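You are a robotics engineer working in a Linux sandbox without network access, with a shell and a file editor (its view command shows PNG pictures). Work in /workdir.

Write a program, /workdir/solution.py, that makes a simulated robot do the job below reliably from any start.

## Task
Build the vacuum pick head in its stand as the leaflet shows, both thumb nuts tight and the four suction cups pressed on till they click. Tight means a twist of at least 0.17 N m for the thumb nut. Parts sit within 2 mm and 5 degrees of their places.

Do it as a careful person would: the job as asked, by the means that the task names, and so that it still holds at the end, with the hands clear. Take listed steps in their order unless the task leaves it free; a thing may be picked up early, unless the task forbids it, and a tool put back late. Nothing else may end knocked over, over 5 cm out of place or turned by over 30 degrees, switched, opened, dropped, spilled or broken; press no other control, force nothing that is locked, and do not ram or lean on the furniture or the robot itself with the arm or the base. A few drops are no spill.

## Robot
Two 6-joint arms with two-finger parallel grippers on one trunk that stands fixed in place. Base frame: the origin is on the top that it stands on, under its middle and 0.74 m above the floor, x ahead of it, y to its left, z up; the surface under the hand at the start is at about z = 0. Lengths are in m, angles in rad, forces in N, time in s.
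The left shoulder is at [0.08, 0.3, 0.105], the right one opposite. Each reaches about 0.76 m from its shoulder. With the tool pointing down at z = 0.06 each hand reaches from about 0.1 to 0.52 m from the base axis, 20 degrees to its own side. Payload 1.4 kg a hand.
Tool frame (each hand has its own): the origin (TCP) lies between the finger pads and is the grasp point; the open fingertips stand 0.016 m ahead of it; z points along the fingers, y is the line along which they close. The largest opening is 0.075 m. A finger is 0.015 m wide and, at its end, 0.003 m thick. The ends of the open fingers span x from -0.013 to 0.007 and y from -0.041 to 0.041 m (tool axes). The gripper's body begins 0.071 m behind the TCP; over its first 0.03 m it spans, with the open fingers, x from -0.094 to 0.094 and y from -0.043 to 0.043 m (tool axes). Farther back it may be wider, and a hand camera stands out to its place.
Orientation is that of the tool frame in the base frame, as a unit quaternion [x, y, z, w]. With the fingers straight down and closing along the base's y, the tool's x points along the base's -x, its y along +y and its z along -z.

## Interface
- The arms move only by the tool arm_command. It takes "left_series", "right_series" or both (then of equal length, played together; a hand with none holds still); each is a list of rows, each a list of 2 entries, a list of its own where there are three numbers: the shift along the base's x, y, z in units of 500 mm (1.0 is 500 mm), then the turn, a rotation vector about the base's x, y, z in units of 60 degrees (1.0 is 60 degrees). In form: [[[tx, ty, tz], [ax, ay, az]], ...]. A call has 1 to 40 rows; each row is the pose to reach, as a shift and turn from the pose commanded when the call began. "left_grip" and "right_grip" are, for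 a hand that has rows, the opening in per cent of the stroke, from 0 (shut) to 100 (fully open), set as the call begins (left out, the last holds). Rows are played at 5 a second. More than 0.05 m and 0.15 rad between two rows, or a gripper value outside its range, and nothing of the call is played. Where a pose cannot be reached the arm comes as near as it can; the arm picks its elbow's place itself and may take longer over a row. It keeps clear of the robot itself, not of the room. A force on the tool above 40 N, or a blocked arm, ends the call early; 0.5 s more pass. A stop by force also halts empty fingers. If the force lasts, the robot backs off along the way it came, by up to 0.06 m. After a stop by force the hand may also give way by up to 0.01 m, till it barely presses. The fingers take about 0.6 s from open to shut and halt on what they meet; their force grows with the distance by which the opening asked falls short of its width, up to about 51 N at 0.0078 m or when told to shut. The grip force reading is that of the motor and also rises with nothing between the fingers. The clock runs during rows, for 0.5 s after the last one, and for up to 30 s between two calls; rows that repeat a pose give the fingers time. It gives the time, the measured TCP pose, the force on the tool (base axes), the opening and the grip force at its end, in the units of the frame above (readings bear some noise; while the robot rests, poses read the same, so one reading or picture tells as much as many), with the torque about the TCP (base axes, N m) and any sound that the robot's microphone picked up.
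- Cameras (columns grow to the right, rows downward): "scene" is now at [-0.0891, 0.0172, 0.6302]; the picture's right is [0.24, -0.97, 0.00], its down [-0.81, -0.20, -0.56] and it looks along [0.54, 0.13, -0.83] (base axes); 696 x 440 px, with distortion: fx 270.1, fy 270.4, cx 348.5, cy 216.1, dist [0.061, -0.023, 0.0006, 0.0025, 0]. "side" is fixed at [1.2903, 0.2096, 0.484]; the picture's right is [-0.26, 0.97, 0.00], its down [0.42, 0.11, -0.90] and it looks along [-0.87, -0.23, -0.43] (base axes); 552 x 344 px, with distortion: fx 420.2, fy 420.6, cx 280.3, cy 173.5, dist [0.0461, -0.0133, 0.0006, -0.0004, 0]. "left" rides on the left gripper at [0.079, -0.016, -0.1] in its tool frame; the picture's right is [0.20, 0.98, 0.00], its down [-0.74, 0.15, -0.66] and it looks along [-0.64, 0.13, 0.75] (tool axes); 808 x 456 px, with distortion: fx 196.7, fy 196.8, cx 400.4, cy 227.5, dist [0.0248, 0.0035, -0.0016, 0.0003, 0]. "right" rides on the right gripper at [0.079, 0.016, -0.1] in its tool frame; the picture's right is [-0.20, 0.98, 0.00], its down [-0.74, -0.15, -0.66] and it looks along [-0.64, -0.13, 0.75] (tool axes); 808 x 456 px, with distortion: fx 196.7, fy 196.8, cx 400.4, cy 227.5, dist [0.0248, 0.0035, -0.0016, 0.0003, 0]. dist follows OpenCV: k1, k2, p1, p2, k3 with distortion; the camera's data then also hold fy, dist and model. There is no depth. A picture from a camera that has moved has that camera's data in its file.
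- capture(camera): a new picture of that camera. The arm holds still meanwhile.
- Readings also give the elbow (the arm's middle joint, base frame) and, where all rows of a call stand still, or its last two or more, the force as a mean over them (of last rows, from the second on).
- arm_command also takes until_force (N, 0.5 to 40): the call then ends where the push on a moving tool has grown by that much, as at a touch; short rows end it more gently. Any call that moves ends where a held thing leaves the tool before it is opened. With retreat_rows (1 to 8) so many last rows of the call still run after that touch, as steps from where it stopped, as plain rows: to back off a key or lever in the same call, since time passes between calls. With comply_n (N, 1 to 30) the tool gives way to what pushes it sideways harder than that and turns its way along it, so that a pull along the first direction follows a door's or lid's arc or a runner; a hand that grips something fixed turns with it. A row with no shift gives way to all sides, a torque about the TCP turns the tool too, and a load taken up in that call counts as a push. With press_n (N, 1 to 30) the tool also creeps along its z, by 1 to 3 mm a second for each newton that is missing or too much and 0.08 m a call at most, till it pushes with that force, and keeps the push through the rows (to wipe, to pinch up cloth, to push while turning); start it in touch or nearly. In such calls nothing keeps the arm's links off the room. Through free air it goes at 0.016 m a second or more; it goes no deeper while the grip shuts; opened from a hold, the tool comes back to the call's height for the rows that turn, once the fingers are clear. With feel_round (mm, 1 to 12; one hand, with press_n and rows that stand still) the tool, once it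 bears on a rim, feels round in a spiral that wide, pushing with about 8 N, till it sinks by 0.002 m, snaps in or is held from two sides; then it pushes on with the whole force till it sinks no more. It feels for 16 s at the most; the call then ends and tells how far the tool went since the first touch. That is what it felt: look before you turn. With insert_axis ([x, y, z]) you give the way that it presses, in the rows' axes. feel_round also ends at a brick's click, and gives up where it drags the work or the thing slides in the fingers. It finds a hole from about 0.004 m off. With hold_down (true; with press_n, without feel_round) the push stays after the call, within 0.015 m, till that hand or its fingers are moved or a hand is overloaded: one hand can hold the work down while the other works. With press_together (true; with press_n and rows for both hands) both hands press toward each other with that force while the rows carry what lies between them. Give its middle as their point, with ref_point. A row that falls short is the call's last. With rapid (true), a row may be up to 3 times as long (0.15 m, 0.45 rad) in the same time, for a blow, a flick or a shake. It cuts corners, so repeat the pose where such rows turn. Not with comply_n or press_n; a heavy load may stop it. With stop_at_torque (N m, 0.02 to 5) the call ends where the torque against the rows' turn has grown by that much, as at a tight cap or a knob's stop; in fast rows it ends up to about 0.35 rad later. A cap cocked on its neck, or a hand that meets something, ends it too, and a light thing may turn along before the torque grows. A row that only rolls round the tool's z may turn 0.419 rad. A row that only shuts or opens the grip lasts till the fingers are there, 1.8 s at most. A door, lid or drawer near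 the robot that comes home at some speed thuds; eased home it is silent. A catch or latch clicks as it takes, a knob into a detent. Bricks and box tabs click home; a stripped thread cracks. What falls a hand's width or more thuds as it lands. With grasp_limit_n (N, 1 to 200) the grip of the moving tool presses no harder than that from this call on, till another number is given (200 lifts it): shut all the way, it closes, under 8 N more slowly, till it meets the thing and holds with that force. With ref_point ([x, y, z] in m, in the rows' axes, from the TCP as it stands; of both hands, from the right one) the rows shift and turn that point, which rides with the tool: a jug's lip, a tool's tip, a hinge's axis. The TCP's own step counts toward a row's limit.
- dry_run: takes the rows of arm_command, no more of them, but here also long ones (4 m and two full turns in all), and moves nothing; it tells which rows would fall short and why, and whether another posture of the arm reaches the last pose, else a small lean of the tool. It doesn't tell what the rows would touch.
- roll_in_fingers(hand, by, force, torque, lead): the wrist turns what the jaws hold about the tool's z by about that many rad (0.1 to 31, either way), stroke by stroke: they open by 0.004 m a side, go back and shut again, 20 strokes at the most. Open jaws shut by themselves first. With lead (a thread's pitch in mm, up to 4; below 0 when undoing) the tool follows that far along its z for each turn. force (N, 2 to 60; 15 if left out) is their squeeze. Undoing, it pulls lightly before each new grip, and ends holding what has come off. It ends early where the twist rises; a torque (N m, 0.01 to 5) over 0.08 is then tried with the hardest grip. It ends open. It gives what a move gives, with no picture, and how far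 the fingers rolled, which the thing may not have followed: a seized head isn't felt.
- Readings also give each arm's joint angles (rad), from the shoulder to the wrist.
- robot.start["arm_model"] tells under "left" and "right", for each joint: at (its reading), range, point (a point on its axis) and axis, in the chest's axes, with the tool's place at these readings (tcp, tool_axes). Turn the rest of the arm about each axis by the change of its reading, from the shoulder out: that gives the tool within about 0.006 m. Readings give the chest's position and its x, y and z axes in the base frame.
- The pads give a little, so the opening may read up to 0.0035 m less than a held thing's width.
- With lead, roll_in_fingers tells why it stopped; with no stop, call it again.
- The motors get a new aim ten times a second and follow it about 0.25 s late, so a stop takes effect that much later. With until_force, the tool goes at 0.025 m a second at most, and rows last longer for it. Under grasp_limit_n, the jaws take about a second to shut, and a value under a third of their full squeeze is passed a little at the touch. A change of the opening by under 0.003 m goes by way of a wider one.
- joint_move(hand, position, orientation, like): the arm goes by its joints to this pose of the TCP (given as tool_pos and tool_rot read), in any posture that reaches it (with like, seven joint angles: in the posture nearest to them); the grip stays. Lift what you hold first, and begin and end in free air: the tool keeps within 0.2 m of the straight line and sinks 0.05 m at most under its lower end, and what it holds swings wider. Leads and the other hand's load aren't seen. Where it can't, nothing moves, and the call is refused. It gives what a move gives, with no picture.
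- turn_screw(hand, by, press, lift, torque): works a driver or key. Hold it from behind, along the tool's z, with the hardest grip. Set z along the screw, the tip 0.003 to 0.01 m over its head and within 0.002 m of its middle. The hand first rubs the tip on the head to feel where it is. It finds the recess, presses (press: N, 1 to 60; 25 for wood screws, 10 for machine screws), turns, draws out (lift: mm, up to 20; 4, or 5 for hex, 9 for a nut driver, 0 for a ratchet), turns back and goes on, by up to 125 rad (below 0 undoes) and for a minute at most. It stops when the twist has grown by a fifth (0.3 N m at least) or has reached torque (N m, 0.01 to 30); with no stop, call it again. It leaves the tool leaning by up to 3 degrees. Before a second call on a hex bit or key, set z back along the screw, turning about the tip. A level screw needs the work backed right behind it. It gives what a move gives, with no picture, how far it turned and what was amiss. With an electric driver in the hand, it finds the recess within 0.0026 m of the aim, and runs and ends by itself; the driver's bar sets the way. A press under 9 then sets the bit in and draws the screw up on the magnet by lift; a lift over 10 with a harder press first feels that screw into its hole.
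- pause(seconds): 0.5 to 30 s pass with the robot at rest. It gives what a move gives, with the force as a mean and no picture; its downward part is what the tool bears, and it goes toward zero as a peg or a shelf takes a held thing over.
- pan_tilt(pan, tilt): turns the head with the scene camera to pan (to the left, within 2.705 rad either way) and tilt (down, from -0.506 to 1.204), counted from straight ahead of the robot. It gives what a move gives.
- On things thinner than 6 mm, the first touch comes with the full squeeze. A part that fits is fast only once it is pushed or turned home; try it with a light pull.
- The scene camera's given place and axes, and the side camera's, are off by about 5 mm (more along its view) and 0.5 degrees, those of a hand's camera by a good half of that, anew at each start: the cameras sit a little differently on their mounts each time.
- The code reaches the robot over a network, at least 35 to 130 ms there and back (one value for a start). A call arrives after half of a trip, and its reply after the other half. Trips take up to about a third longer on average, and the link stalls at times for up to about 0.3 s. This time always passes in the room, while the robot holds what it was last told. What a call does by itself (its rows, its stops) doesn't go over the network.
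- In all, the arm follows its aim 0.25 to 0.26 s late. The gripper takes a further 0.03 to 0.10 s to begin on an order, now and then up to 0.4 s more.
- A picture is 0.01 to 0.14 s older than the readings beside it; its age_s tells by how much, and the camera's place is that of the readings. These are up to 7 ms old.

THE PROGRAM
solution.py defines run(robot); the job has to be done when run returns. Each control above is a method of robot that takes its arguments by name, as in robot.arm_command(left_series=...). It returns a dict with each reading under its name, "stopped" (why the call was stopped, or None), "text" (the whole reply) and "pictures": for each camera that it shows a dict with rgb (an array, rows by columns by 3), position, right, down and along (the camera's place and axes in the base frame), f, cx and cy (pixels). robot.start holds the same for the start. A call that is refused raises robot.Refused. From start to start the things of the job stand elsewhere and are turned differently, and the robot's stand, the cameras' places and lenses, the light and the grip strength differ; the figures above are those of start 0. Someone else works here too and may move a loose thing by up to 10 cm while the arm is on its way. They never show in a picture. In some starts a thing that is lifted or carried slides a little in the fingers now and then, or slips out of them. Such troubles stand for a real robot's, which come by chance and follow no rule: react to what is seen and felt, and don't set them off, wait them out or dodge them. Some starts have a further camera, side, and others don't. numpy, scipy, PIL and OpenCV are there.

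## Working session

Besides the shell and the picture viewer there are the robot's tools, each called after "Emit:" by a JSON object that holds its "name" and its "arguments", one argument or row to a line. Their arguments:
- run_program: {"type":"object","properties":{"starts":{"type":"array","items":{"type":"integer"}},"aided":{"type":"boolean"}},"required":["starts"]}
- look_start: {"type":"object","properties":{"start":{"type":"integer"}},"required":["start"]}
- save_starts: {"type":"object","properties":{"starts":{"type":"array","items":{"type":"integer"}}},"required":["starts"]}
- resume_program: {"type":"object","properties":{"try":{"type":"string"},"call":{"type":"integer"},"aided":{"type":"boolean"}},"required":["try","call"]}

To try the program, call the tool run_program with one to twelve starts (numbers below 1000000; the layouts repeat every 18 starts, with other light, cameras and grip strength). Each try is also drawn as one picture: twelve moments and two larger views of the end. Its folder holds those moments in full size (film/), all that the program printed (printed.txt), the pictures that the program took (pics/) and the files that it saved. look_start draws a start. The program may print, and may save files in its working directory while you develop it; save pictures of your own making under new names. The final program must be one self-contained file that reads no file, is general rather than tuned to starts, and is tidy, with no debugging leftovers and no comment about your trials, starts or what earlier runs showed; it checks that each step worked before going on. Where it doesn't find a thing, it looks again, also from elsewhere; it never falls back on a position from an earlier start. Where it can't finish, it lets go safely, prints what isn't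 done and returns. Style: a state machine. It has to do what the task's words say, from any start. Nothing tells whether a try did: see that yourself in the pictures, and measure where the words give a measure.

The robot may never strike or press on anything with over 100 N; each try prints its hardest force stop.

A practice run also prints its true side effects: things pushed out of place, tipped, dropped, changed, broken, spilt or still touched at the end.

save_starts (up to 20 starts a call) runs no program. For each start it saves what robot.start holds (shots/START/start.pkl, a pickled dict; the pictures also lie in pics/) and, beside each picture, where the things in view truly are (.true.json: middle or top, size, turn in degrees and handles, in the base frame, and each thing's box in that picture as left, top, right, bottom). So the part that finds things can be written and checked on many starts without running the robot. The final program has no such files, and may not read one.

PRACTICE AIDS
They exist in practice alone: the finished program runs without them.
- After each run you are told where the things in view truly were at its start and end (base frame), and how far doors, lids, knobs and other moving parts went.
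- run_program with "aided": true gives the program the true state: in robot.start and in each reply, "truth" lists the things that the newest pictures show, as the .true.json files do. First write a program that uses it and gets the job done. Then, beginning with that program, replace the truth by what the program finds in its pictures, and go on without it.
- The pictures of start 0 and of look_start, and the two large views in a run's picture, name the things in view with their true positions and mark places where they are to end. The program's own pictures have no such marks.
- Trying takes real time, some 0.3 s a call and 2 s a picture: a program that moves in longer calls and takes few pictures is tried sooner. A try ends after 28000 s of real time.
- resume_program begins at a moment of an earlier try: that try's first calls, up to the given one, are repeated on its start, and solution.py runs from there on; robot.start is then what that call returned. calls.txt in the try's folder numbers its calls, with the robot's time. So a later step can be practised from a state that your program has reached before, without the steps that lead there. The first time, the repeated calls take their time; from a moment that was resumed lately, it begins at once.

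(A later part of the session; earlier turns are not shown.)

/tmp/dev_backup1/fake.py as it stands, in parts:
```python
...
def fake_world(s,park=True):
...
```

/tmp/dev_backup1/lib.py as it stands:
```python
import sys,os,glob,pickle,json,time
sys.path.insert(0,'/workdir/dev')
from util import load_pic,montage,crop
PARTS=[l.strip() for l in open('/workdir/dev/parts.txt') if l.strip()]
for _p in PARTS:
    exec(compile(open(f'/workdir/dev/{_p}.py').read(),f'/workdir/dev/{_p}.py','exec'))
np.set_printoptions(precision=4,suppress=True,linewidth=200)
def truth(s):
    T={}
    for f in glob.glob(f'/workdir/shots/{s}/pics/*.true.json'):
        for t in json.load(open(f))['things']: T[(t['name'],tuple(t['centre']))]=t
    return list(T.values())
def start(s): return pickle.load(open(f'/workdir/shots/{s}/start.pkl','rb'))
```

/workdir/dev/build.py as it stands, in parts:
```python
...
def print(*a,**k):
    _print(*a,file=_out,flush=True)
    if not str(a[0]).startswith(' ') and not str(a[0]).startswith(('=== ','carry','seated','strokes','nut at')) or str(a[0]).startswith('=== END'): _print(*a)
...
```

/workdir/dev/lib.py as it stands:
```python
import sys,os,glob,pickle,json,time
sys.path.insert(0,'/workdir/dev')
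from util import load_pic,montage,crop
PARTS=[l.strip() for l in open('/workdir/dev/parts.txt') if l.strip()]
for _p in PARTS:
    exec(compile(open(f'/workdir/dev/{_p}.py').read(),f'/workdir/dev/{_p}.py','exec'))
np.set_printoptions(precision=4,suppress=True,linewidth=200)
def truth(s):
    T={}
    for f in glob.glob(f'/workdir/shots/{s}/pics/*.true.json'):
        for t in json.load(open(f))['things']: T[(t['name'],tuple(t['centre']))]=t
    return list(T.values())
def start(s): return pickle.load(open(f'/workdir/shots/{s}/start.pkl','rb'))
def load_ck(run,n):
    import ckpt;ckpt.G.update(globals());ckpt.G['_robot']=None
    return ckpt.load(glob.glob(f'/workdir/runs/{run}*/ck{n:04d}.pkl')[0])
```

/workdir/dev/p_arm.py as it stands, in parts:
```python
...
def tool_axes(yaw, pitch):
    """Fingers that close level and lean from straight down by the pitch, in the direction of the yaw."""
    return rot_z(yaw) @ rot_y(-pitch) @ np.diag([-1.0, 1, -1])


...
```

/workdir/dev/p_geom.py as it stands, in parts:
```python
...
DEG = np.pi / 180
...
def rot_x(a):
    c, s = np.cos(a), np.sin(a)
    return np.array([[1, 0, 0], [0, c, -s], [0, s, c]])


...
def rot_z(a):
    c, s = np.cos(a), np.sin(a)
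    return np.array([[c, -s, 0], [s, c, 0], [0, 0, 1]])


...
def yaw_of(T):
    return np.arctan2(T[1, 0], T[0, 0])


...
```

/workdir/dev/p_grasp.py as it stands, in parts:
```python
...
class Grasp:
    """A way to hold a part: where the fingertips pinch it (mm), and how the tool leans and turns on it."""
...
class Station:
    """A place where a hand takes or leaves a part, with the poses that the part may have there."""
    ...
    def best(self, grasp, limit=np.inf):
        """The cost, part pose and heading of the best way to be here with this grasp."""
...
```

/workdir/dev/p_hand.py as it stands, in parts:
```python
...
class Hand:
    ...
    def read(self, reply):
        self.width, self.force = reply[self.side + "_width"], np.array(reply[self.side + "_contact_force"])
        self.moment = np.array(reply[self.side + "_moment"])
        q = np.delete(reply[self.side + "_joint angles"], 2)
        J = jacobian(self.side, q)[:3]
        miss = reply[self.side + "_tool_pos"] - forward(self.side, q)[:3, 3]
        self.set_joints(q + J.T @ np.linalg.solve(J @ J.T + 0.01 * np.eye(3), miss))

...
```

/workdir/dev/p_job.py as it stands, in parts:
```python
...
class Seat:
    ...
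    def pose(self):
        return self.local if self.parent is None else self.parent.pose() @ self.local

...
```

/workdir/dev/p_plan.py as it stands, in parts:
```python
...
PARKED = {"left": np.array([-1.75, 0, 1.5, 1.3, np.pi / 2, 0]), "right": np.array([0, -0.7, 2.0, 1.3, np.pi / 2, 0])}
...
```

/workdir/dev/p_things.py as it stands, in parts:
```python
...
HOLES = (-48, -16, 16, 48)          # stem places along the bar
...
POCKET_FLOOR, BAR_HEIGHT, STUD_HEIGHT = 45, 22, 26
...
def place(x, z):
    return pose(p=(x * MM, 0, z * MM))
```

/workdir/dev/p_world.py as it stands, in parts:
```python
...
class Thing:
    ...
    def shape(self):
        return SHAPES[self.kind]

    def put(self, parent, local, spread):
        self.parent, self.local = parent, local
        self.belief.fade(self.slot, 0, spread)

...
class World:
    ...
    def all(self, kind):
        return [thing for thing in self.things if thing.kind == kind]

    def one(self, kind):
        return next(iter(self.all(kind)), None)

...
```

View /workdir/pics/a.png

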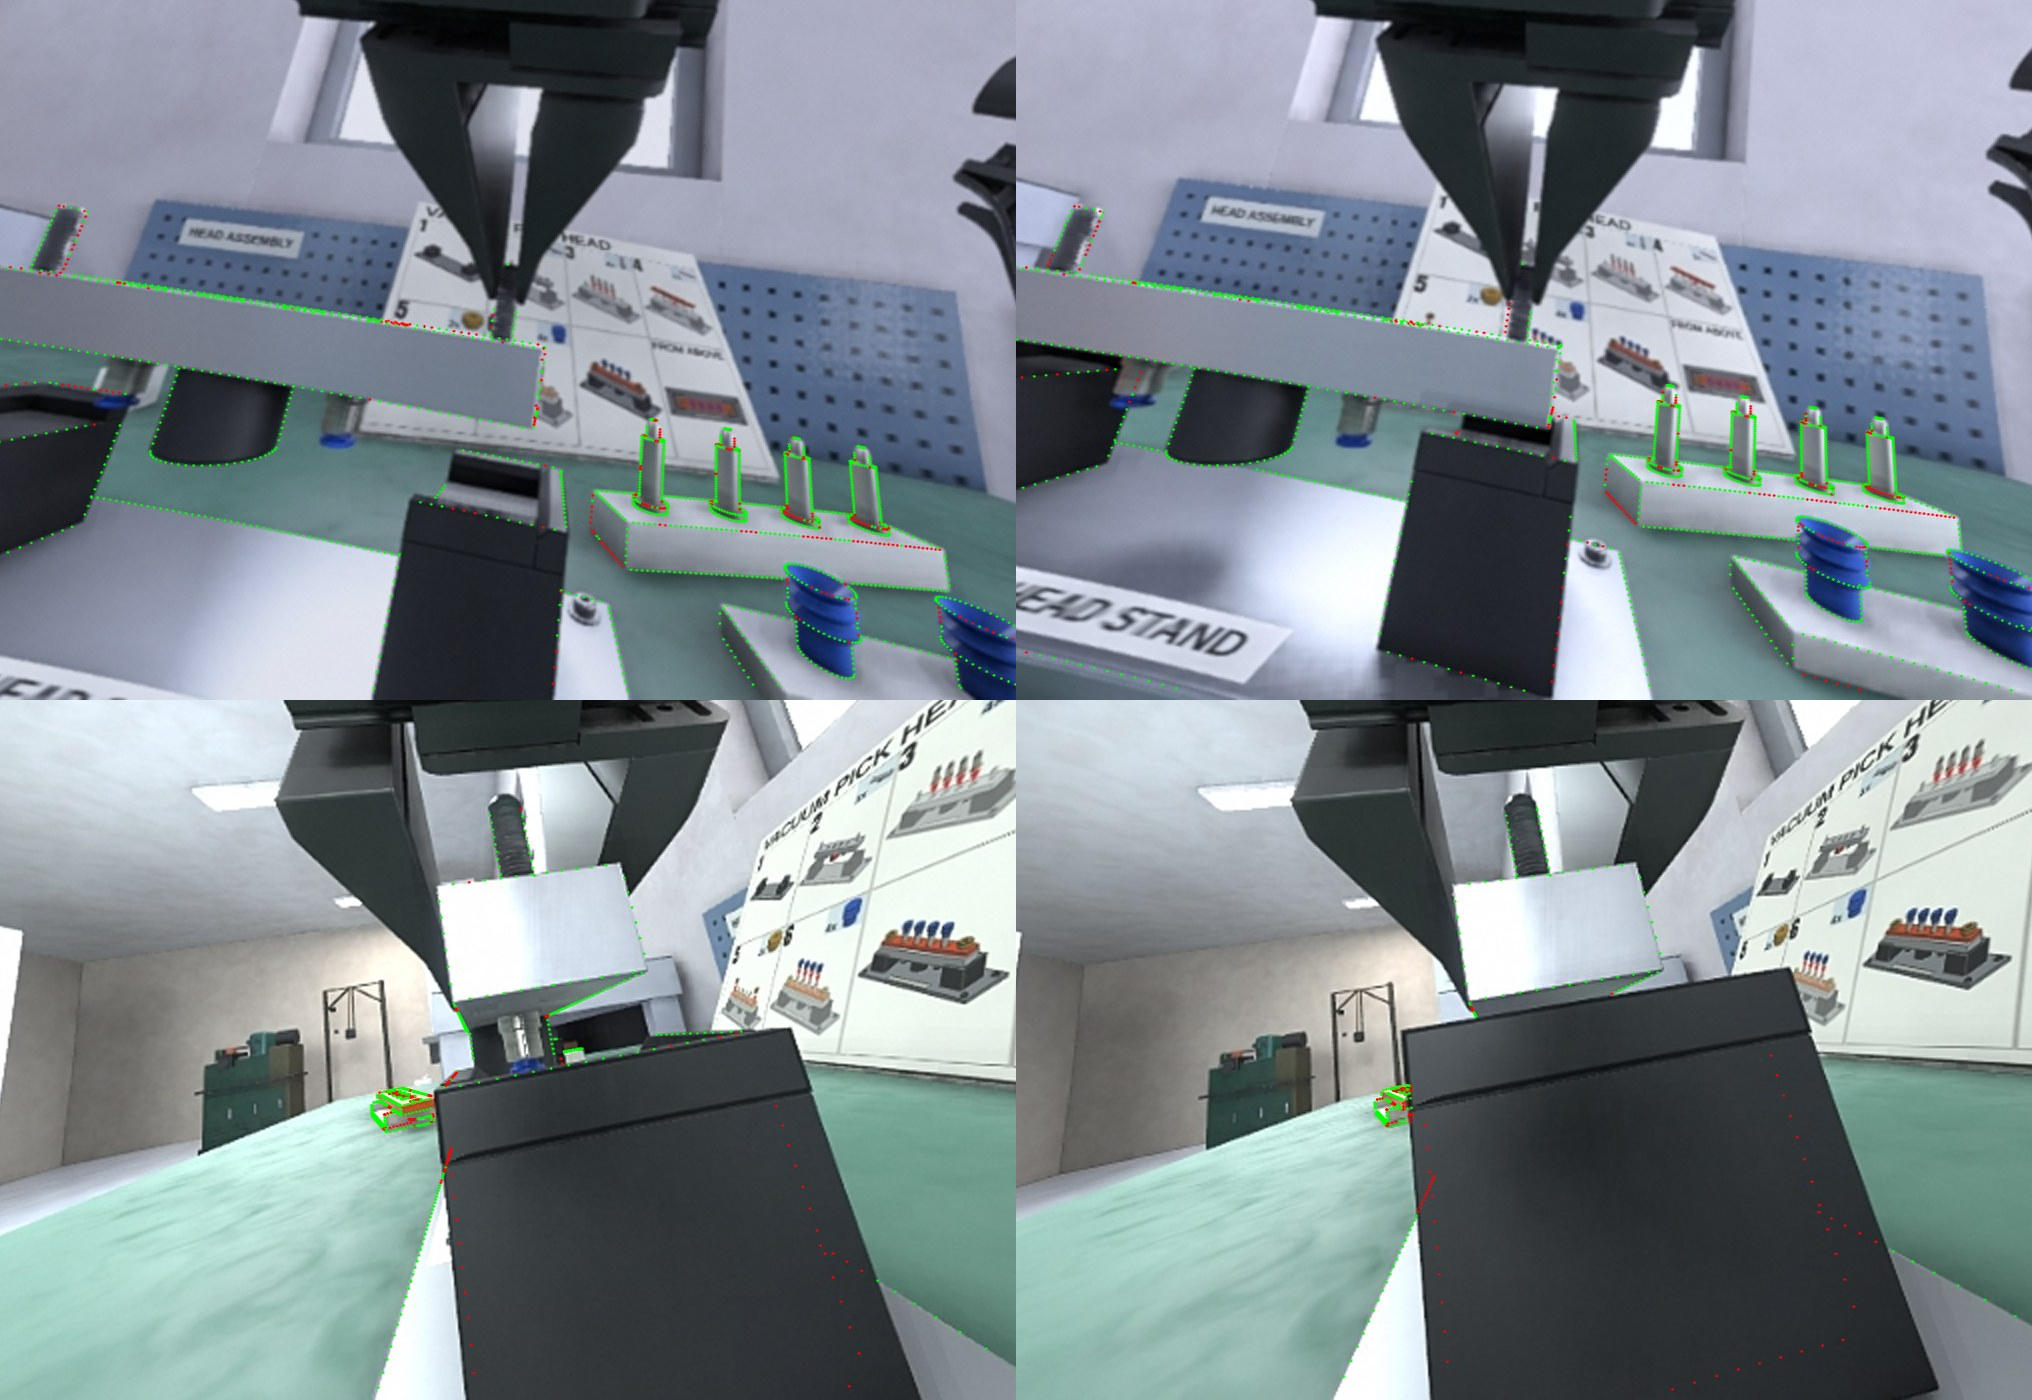

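```bash
cd /workdir/runs; grep -n "push\|depth\|held bar" 019_start17/trace.txt | sed -n '8,60p' | cut -c1-170; ls 019_start17/film; python3 - <<'E'
import cv2,numpy as np,glob
f=sorted(glob.glob('019_start17/pics/*left.png'));print(f[-3:])
a=cv2.imread('019_start17/ov0102.jpg')
b=cv2.imread([x for x in f][-2])[::-1,::-1]
b=cv2.resize(b,None,fx=2,fy=2,interpolation=cv2.INTER_CUBIC)[150:850]
cv2.imwrite('/workdir/pics/a.png',np.vstack([np.pad(a,((0,0),(0,b.shape[1]-a.shape[1]),(0,0))),b]))
E
```

```text
82:   push 0 [0. 0.] [8.5 7.3]
85:   push 0 [0. 0.] [7.6 6.6]
88:   push 2 [0. 0.] [7.1 5.4]
91:   push 4 [-0.  0.] [6.3 4.5]
94:   push 6 [-0.  -1.5] [5.8 3.7]
97:   push 6 [ 1.5 -0. ] [5.8 4. ]
100:   push 6 [0.  1.5] [5.  3.3]
103:   push 6 [-1.5  0. ] [4.8 2.3]
105:      held bar s0.89 at[394.7 276.4 53.7] up[0.3 -0.6] yaw45.5 x[-0.6 1.4 -8.5 13.3 17.4 -9.3] true[400 266 64] yaw-134.0 tilt2 err[-5.2 10.3 0.7]
106:  depth [8.4 8.9]
110:      held bar s0.88 at[390.3 274.8 55.6] up[1.4 -0.0] yaw45.7 x[-1.0 1.1 -8.8 10.8 20.7 -6.2] true[397 265 66] yaw-135.0 tilt3 err[-6.5 9.8 0.6]
114:      held bar s0.87 at[394.0 273.1 58.8] up[0.3 -0.2] yaw44.9 x[-1.1 1.2 -8.9 12.0 21.0 -6.5] true[400 263 69] yaw-135.0 tilt2 err[-5.9 10.1 0.8]
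124:      held bar s0.83 at[395.8 274.6 58.0] up[0.5 -0.1] yaw45.5 x[-1.2 1.2 -8.9 12.9 21.3 -5.5] true[402 264 68] yaw-135.0 tilt2 err[-6.2 10.5 1.0]
127:   push 0 [0. 0.] [9.8 9.3]
130:   push 0 [0. 0.] [7.5 7.3]
133:   push 0 [0. 0.] [7.4 7.3]
136:   push 2 [0. 0.] [6.9 6.4]
139:   push 4 [-0.  0.] [6.3 5.4]
142:   push 6 [-0.  -1.5] [5.7 4.2]
145:   push 6 [ 1.5 -0. ] [5.8 5.2]
148:   push 6 [0.  1.5] [5.1 4.5]
151:   push 6 [-1.5  0. ] [5.  3.8]
153:      held bar s0.86 at[395.6 274.4 53.8] up[0.5 -0.6] yaw45.4 x[-1.0 2.0 -8.4 41.9 16.9 -7.4] true[402 265 64] yaw-135.0 tilt3 err[-6.3 9.3 0.8]
154:  depth [8.7 9. ]
158:      held bar s0.84 at[391.7 273.8 54.7] up[1.5 -0.1] yaw45.2 x[-1.2 1.8 -9.0 45.7 22.0 -10.5] true[398 265 65] yaw-135.0 tilt3 err[-6.0 8.8 0.7]
162:      held bar s0.86 at[393.7 273.9 57.0] up[1.0 -0.0] yaw45.2 x[-1.2 1.7 -9.0 45.9 22.3 -10.6] true[400 265 67] yaw-135.0 tilt3 err[-6.1 8.9 1.0]
172:      held bar s0.83 at[395.9 274.6 59.9] up[0.1 -0.5] yaw44.8 x[-1.2 1.7 -9.1 47.0 22.3 -10.2] true[402 265 70] yaw-136.0 tilt2 err[-6.0 9.5 0.9]
180:      held bar s0.85 at[395.4 274.4 58.4] up[0.8 0.1] yaw45.3 x[-1.2 1.7 -9.1 48.3 22.5 -9.9] true[402 265 68] yaw-135.0 tilt2 err[-6.5 9.4 1.4]
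190:      held bar s0.80 at[396.0 273.2 59.9] up[0.5 0.2] yaw44.9 x[-1.2 1.7 -9.1 48.8 22.5 -10.2] true[402 264 70] yaw-136.0 tilt2 err[-5.9 9.3 0.9]
201:   push 0 [0. 0.] [10.1  9.1]
204:   push 0 [0. 0.] [7.8 8.2]
207:   push 0 [0. 0.] [7.5 8.2]
210:   push 2 [0. 0.] [7.1 7.3]
213:   push 4 [-0.  0.] [6.4 5.6]
216:   push 4 [-0.  0.] [6.3 5.5]
219:   push 6 [-0.  -1.5] [5.5 4.2]
222:   push 6 [ 1.5 -0. ] [5.6 5.2]
225:   push 6 [0.  1.5] [5.1 4.5]
228:   push 6 [-1.5  0. ] [5.  4.1]
230:      held bar s0.87 at[397.0 273.9 53.8] up[0.2 -0.5] yaw45.1 x[-0.9 2.1 -8.4 71.6 16.4 -13.0] true[403 265 64] yaw-135.0 tilt2 err[-6.0 8.8 0.8]
231:  depth [8.4 9.1]
235:      held bar s0.80 at[391.7 273.9 55.3] up[1.5 -0.0] yaw45.0 x[-1.1 1.8 -9.1 74.1 22.1 -16.1] true[398 265 66] yaw-135.0 tilt3 err[-6.0 8.9 0.3]
00_0s.png
01_14s.png
02_41s.png
03_56s.png
04_69s.png
05_80s.png
06_91s.png
07_102s.png
08_115s.png
09_129s.png
10_144s.png
11_156s.png
['019_start17/pics/105_left.png', '019_start17/pics/122_left.png', '019_start17/pics/124_left.png']
```

View /workdir/pics/a.png

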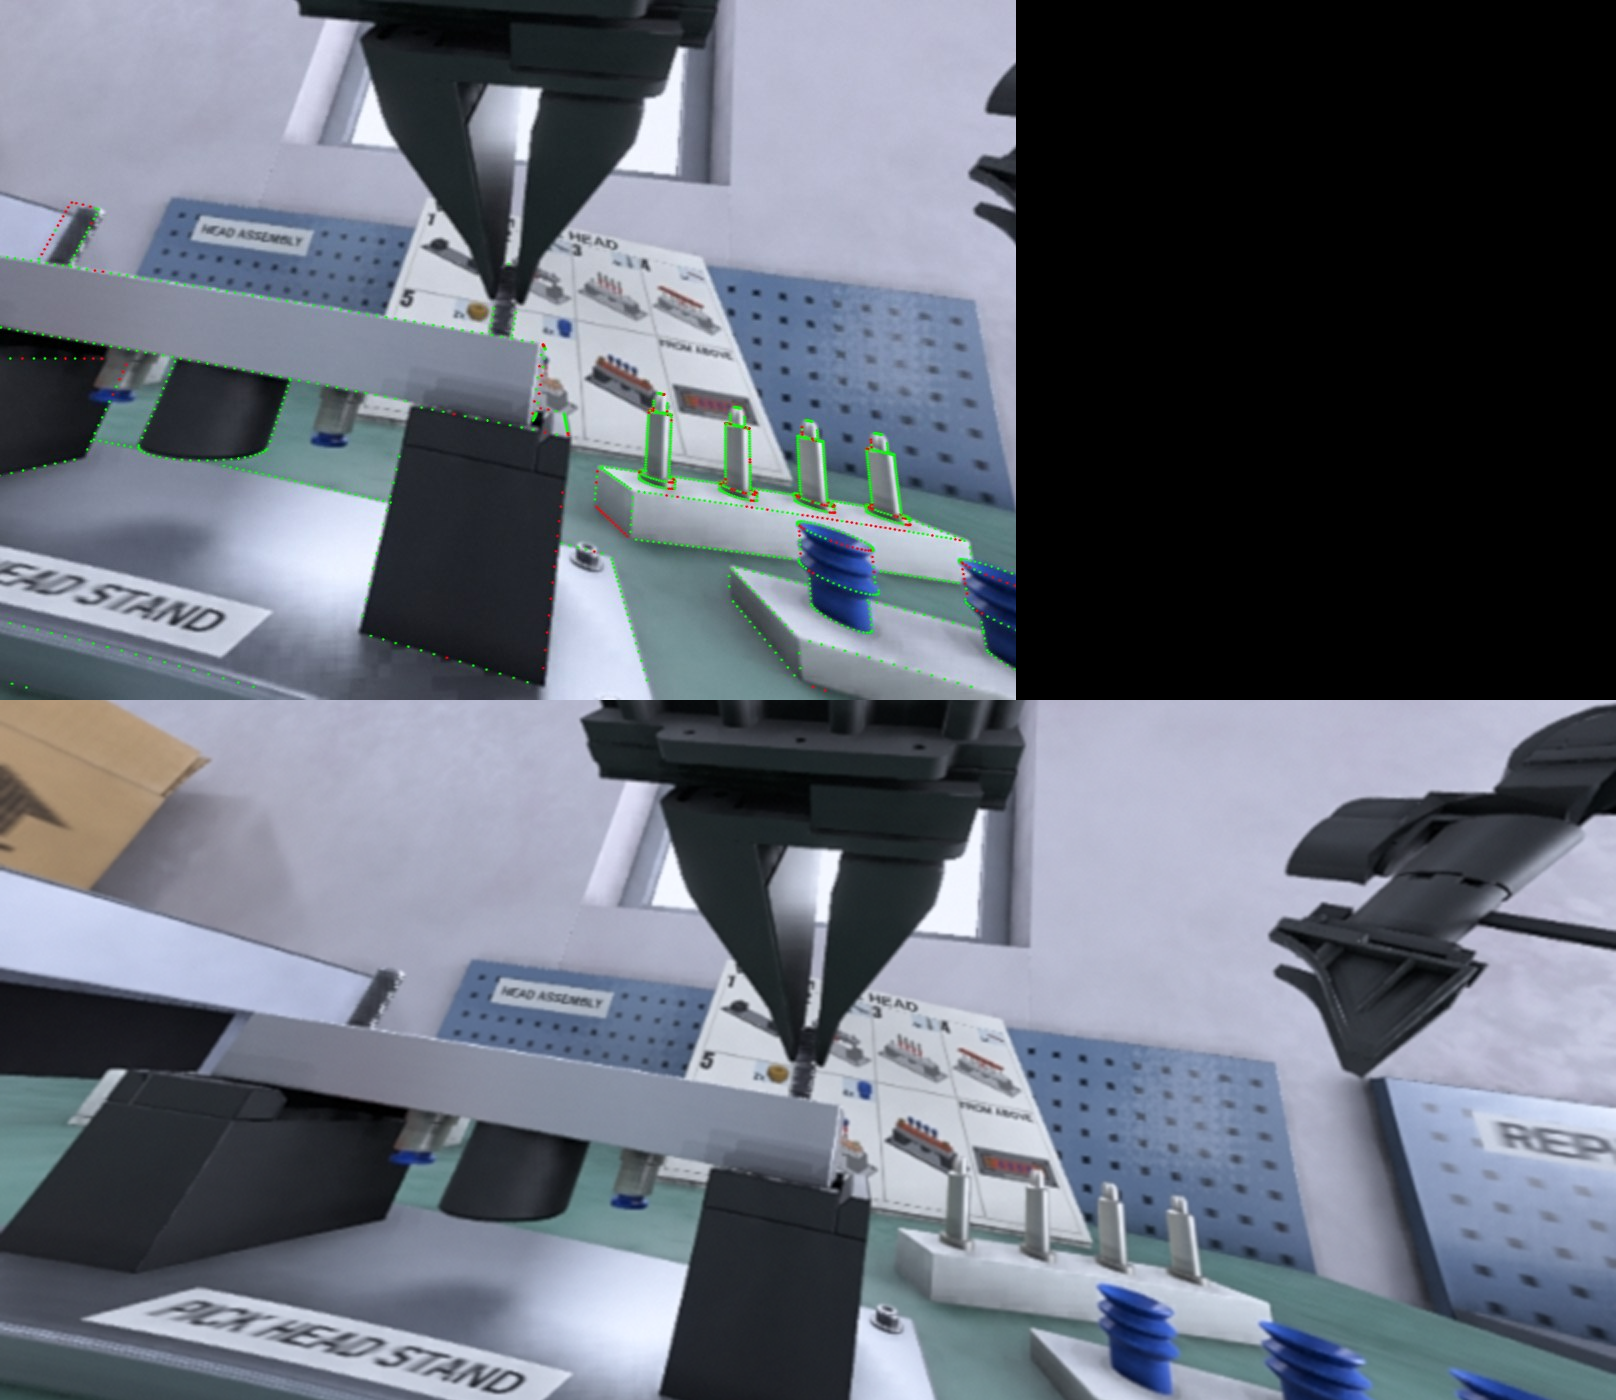

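```bash
cd /workdir/dev; cat > t_far3.py <<'E'
exec(open('/workdir/dev/lib.py').read());exec(open('/workdir/dev/fake.py').read())
for s in [int(a) for a in sys.argv[1:]]:
    w=fake_world(s);bar=w.one('bar');T=bar.pose()
    for h in w.hands.values(): h.q=PARKED[h.side].copy()
    print(s,T[:2,3],round(yaw_of(T)/DEG))
    seat=w.one('stand').pose()@place(0,POCKET_FLOOR)
    for h in w.hands.values():
        S=Station(h,bar,[T],True);D=Station(h,bar,[seat,seat@pose(rot_z(np.pi))],False)
        out=[]
        for z in (2,6,10,13):
            got=None
            for x in range(0,100,5):
                for sx,yaw,p in product((1,-1),(0,np.pi),np.r_[20:76:2]*DEG):
                    g=Grasp((sx*x,0,z),36,p,yaw,flat=True);c=S.best(g)[0]
                    if c<8 and (got is None or c<got[0]): got=(c,x,p,g)
                if got: break
            if got: out.append(f'z{z}: x{got[1]} p{got[2]/DEG:.0f} c{got[0]:.1f} to{D.best(got[3])[0]:.1f}')
        print('  ',h.side,' | '.join(out),flush=True)
E
export OMP_NUM_THREADS=1; (python3 t_far3.py 0 1 6 10 8 > /tmp/m1.txt &); python3 t_far3.py 11 16 12 17 7 > /tmp/m2.txt; sleep 15; cat /tmp/m1.txt /tmp/m2.txt
```

```text
0 [0.77  0.018] -180
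   left z2: x70 p60 c7.3 toinf | z6: x65 p62 c5.3 toinf | z10: x55 p64 c7.7 to1.0 | z13: x50 p66 c6.8 to0.9
   right z2: x95 p60 c5.3 toinf | z6: x85 p62 c7.2 toinf | z10: x80 p64 c5.8 toinf | z13: x75 p66 c5.6 to1.3
1 [ 0.727 -0.02 ] -165
   left z10: x95 p68 c6.2 toinf | z13: x95 p68 c5.8 toinf
   right z2: x35 p64 c2.2 to1.7 | z6: x30 p56 c3.2 to1.1 | z10: x10 p66 c6.1 to2.0 | z13: x5 p62 c5.1 to0.9
6 [ 0.785 -0.073] -171
   left 
   right z2: x45 p64 c3.2 to1.6 | z6: x40 p66 c3.3 to1.2 | z10: x35 p68 c3.7 to1.1 | z13: x35 p68 c3.1 to1.0
10 [ 0.751 -0.025] -169
   left z10: x95 p68 c7.9 toinf | z13: x95 p68 c7.9 toinf
   right z2: x35 p64 c2.9 to1.3 | z6: x35 p64 c2.3 to1.1 | z10: x30 p62 c3.5 to0.9 | z13: x25 p62 c7.9 to0.9
8 [0.711 0.381] -130
   left z2: x5 p60 c7.1 to1.3 | z6: x10 p64 c3.1 to2.0 | z10: x0 p60 c6.8 to0.9 | z13: x0 p62 c3.3 to1.0
   right 
11 [0.739 0.022] 144
   left z2: x95 p58 c2.5 toinf | z6: x90 p46 c5.4 toinf | z10: x90 p48 c3.7 toinf | z13: x80 p48 c7.7 to1.2
   right 
16 [0.776 0.012] 176
   left z2: x55 p64 c7.7 toinf | z6: x50 p66 c6.7 toinf | z10: x45 p68 c6.4 toinf | z13: x45 p68 c5.8 toinf
   right z2: x95 p64 c5.3 toinf | z6: x85 p66 c7.2 toinf | z10: x80 p68 c6.4 toinf | z13: x80 p68 c5.8 to1.5
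12 [0.696 0.339] -122
   left 
   right 
17 [0.738 0.375] -111
   left 
   right 
7 [0.623 0.506] -111
   left z2: x0 p56 c1.6 to0.9 | z6: x0 p58 c1.5 to0.9 | z10: x0 p60 c1.4 to0.9 | z13: x0 p62 c1.3 to0.9
   right 
```

```bash
cd /workdir/runs; python3 - <<'E'
import cv2,numpy as np,glob
a=[cv2.imread(f)[100:600,150:850] for f in ['019_start17/ov0020.jpg','019_start17/ov0022.jpg','019_start0/ov0027.jpg','019_start0/ov0029.jpg']]
im=np.vstack([np.hstack(a[:2]),np.hstack(a[2:])]);cv2.imwrite('/workdir/pics/a.png',im)
E
```

```text
(no output)
```

View /workdir/pics/a.png

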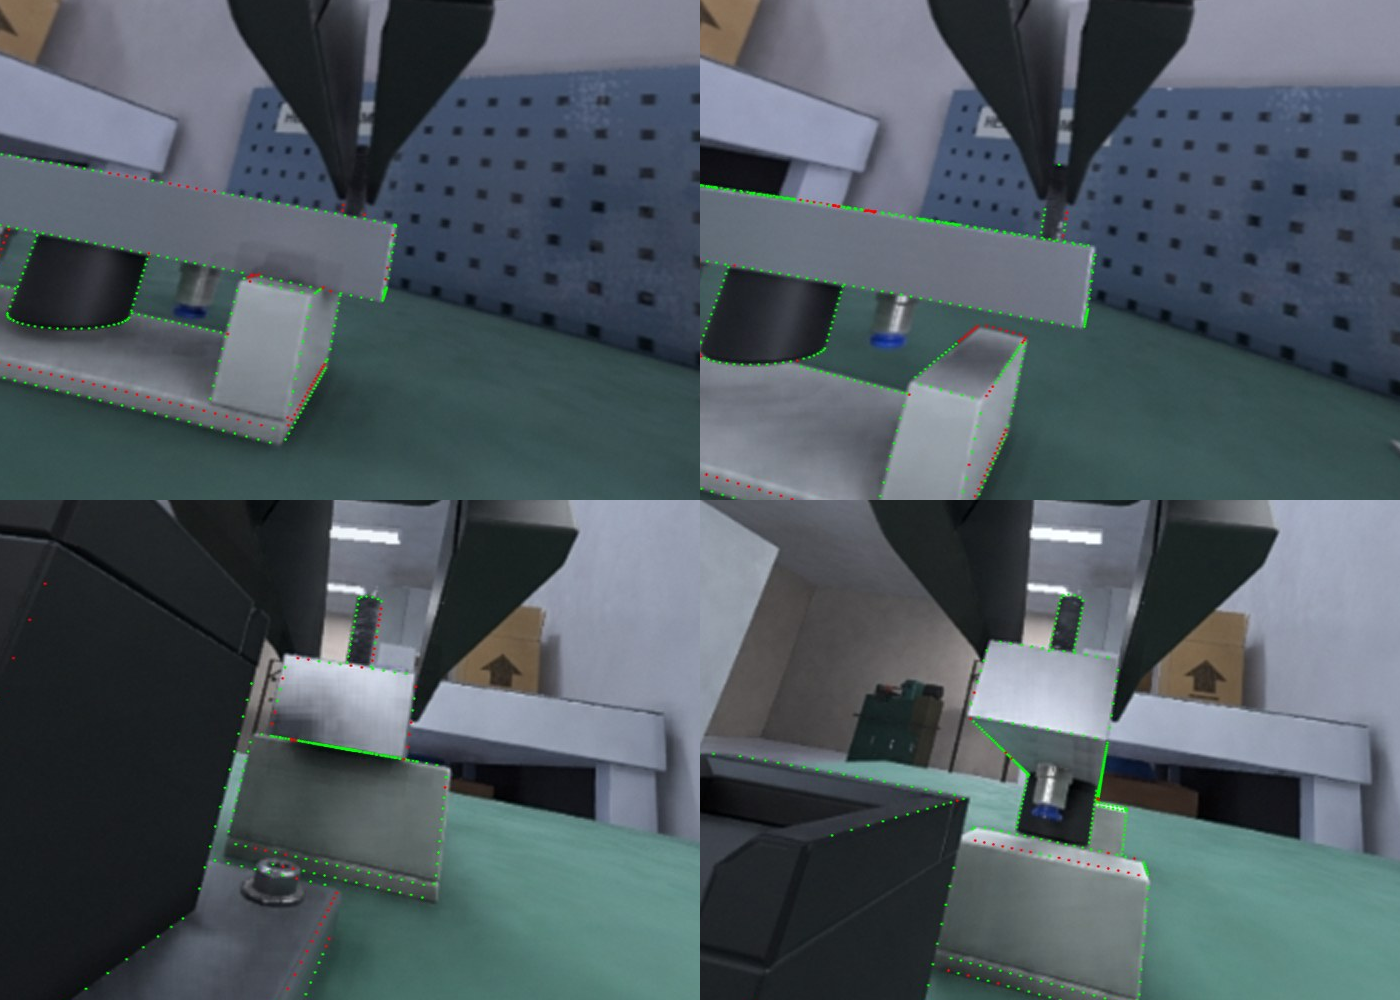

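View /workdir/runs/019_start0/film.png

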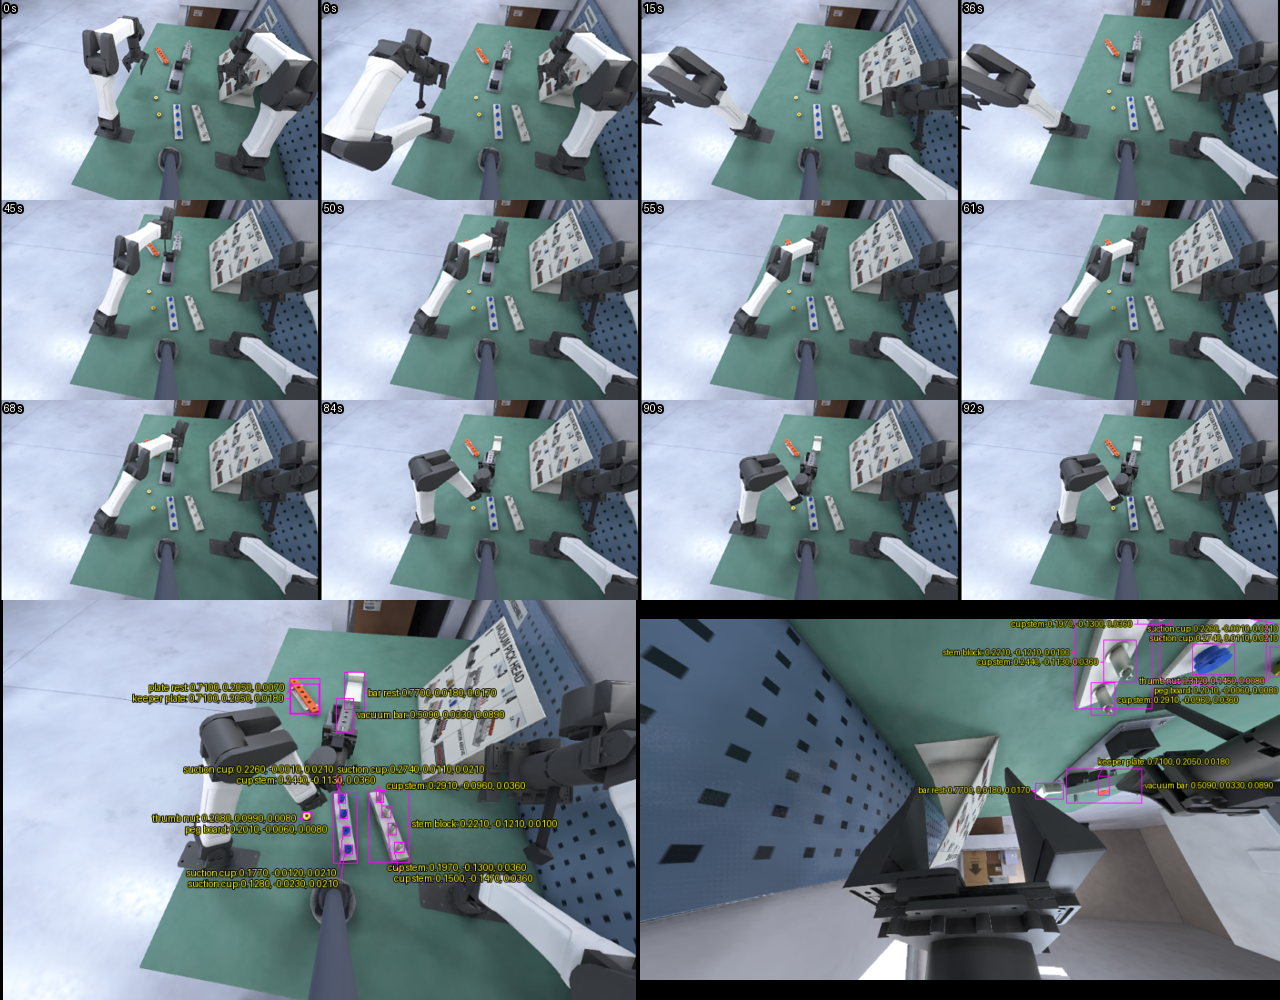

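```bash
cd /workdir/dev; cat > t_far3.py <<'E'
exec(open('/workdir/dev/lib.py').read());exec(open('/workdir/dev/fake.py').read())
class G(Grasp):
    def tool(self,part_pose,heading=None,taking=False):
        R=rot_z(self.yaw)@rot_x(self.roll)@tool_axes(0,self.pitch)
        return part_pose@pose(R,self.at-R@self.tip)
kind=sys.argv[1]
for s in [int(a) for a in sys.argv[2:]]:
    w=fake_world(s);part=w.one(kind)
    for h in w.hands.values(): h.q=PARKED[h.side].copy()
    seat=w.one('stand').pose()@place(0,POCKET_FLOOR)
    if kind=='plate':
        w.one('bar').put(w.one('stand'),place(0,POCKET_FLOOR),np.zeros(6))
        for st,x in zip(w.all('stem'),HOLES): st.put(w.one('bar'),place(x,BAR_HEIGHT),np.zeros(6))
        seat=seat@place(0,25+3)
    T=part.pose();print(s,T[:2,3],round(yaw_of(T)/DEG))
    for h in w.hands.values():
        S=Station(h,part,[T],True);D=Station(h,part,[seat,seat@pose(rot_z(np.pi))],False)
        out=[]
        for r,d,mid,wd in ([(31.4,6,11,42.2),(40,9,11,41.7),(50,13,11,40)] if kind=='bar' else [(0,2,4,30),(15,4,4,31),(25,6,4,30.6),(35,9,4,29)]):
            got=None
            for x in range(0,100,10):
                for sx,yaw,p,sr in product((1,-1),(0,np.pi),np.r_[0:72:4]*DEG,(1,-1)):
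                    at=np.array((sx*x,0,mid))+rot_z(yaw)@rot_x(sr*r*DEG)@(0,0,-d)
                    g=G(at,wd,p,yaw,sr*r*DEG,flat=True);c=S.best(g)[0]
                    if c<6:
                        c2=D.best(g)[0]
                        if got is None or c+min(c2,50)<got[0]+min(got[3],50): got=(c,x,p,c2)
                if got: break
            if got: out.append(f'r{r:.0f}: x{got[1]} p{got[2]/DEG:.0f} c{got[0]:.1f} to{got[3]:.1f}')
        if out: print('  ',h.side,' | '.join(out),flush=True)
E
export OMP_NUM_THREADS=1; (python3 t_far3.py bar 0 1 6 10 8 11 16 12 17 > /tmp/m1.txt &); python3 t_far3.py plate 0 1 6 10 2 11 16 15 > /tmp/m2.txt; sleep 15; cat /tmp/m1.txt /tmp/m2.txt
```

```text
0 [0.77  0.018] -180
1 [ 0.727 -0.02 ] -165
   left r31: x20 p60 c4.1 to1.0 | r40: x10 p64 c5.0 to1.6 | r50: x0 p48 c5.0 to0.7
   right r31: x30 p60 c4.2 toinf
6 [ 0.785 -0.073] -171
10 [ 0.751 -0.025] -169
   left r31: x30 p68 c4.8 to1.8 | r50: x20 p56 c4.1 to1.2
   right r31: x10 p68 c5.8 to2.0 | r40: x10 p60 c4.3 to0.9 | r50: x20 p56 c4.2 to1.2
8 [0.711 0.381] -130
   left r31: x0 p48 c1.0 to0.7 | r40: x0 p40 c0.9 to0.6 | r50: x0 p36 c1.0 to0.6
11 [0.739 0.022] 144
   left r31: x0 p60 c6.0 to1.0 | r40: x0 p60 c3.5 to1.2 | r50: x0 p60 c3.3 to1.5
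16 [0.776 0.012] 176
   left r31: x30 p64 c4.5 to1.8
12 [0.696 0.339] -122
   left r31: x0 p40 c1.1 to0.6 | r40: x0 p32 c0.9 to0.5 | r50: x0 p32 c0.9 to0.6
17 [0.738 0.375] -111
   left r31: x0 p64 c2.7 to1.0 | r40: x0 p44 c1.5 to0.7 | r50: x0 p36 c1.2 to0.6
0 [0.71  0.205] -144
   left r15: x0 p52 c2.1 to1.9 | r25: x90 p28 c2.5 toinf
1 [0.807 0.17 ] -160
6 [0.772 0.158] 162
   left r0: x30 p56 c3.8 to1.0 | r15: x30 p56 c5.1 to1.8 | r25: x90 p52 c2.0 toinf
10 [0.744 0.188] -141
2 [0.6  0.55] -97
   left r0: x0 p56 c4.7 to1.2 | r15: x0 p48 c1.9 to1.9 | r25: x90 p52 c2.0 toinf
11 [0.694 0.201] 148
   left r0: x0 p52 c1.5 to1.0 | r15: x0 p48 c1.6 to1.9 | r25: x90 p44 c1.7 toinf
16 [0.639 0.191] 153
   left r0: x0 p48 c0.9 to1.0 | r15: x0 p48 c1.3 to1.8 | r25: x90 p44 c1.6 toinf
15 [0.526 0.577] -125
   left r0: x0 p44 c0.8 to1.1 | r15: x0 p48 c1.0 to1.9 | r25: x90 p48 c1.5 toinf
```

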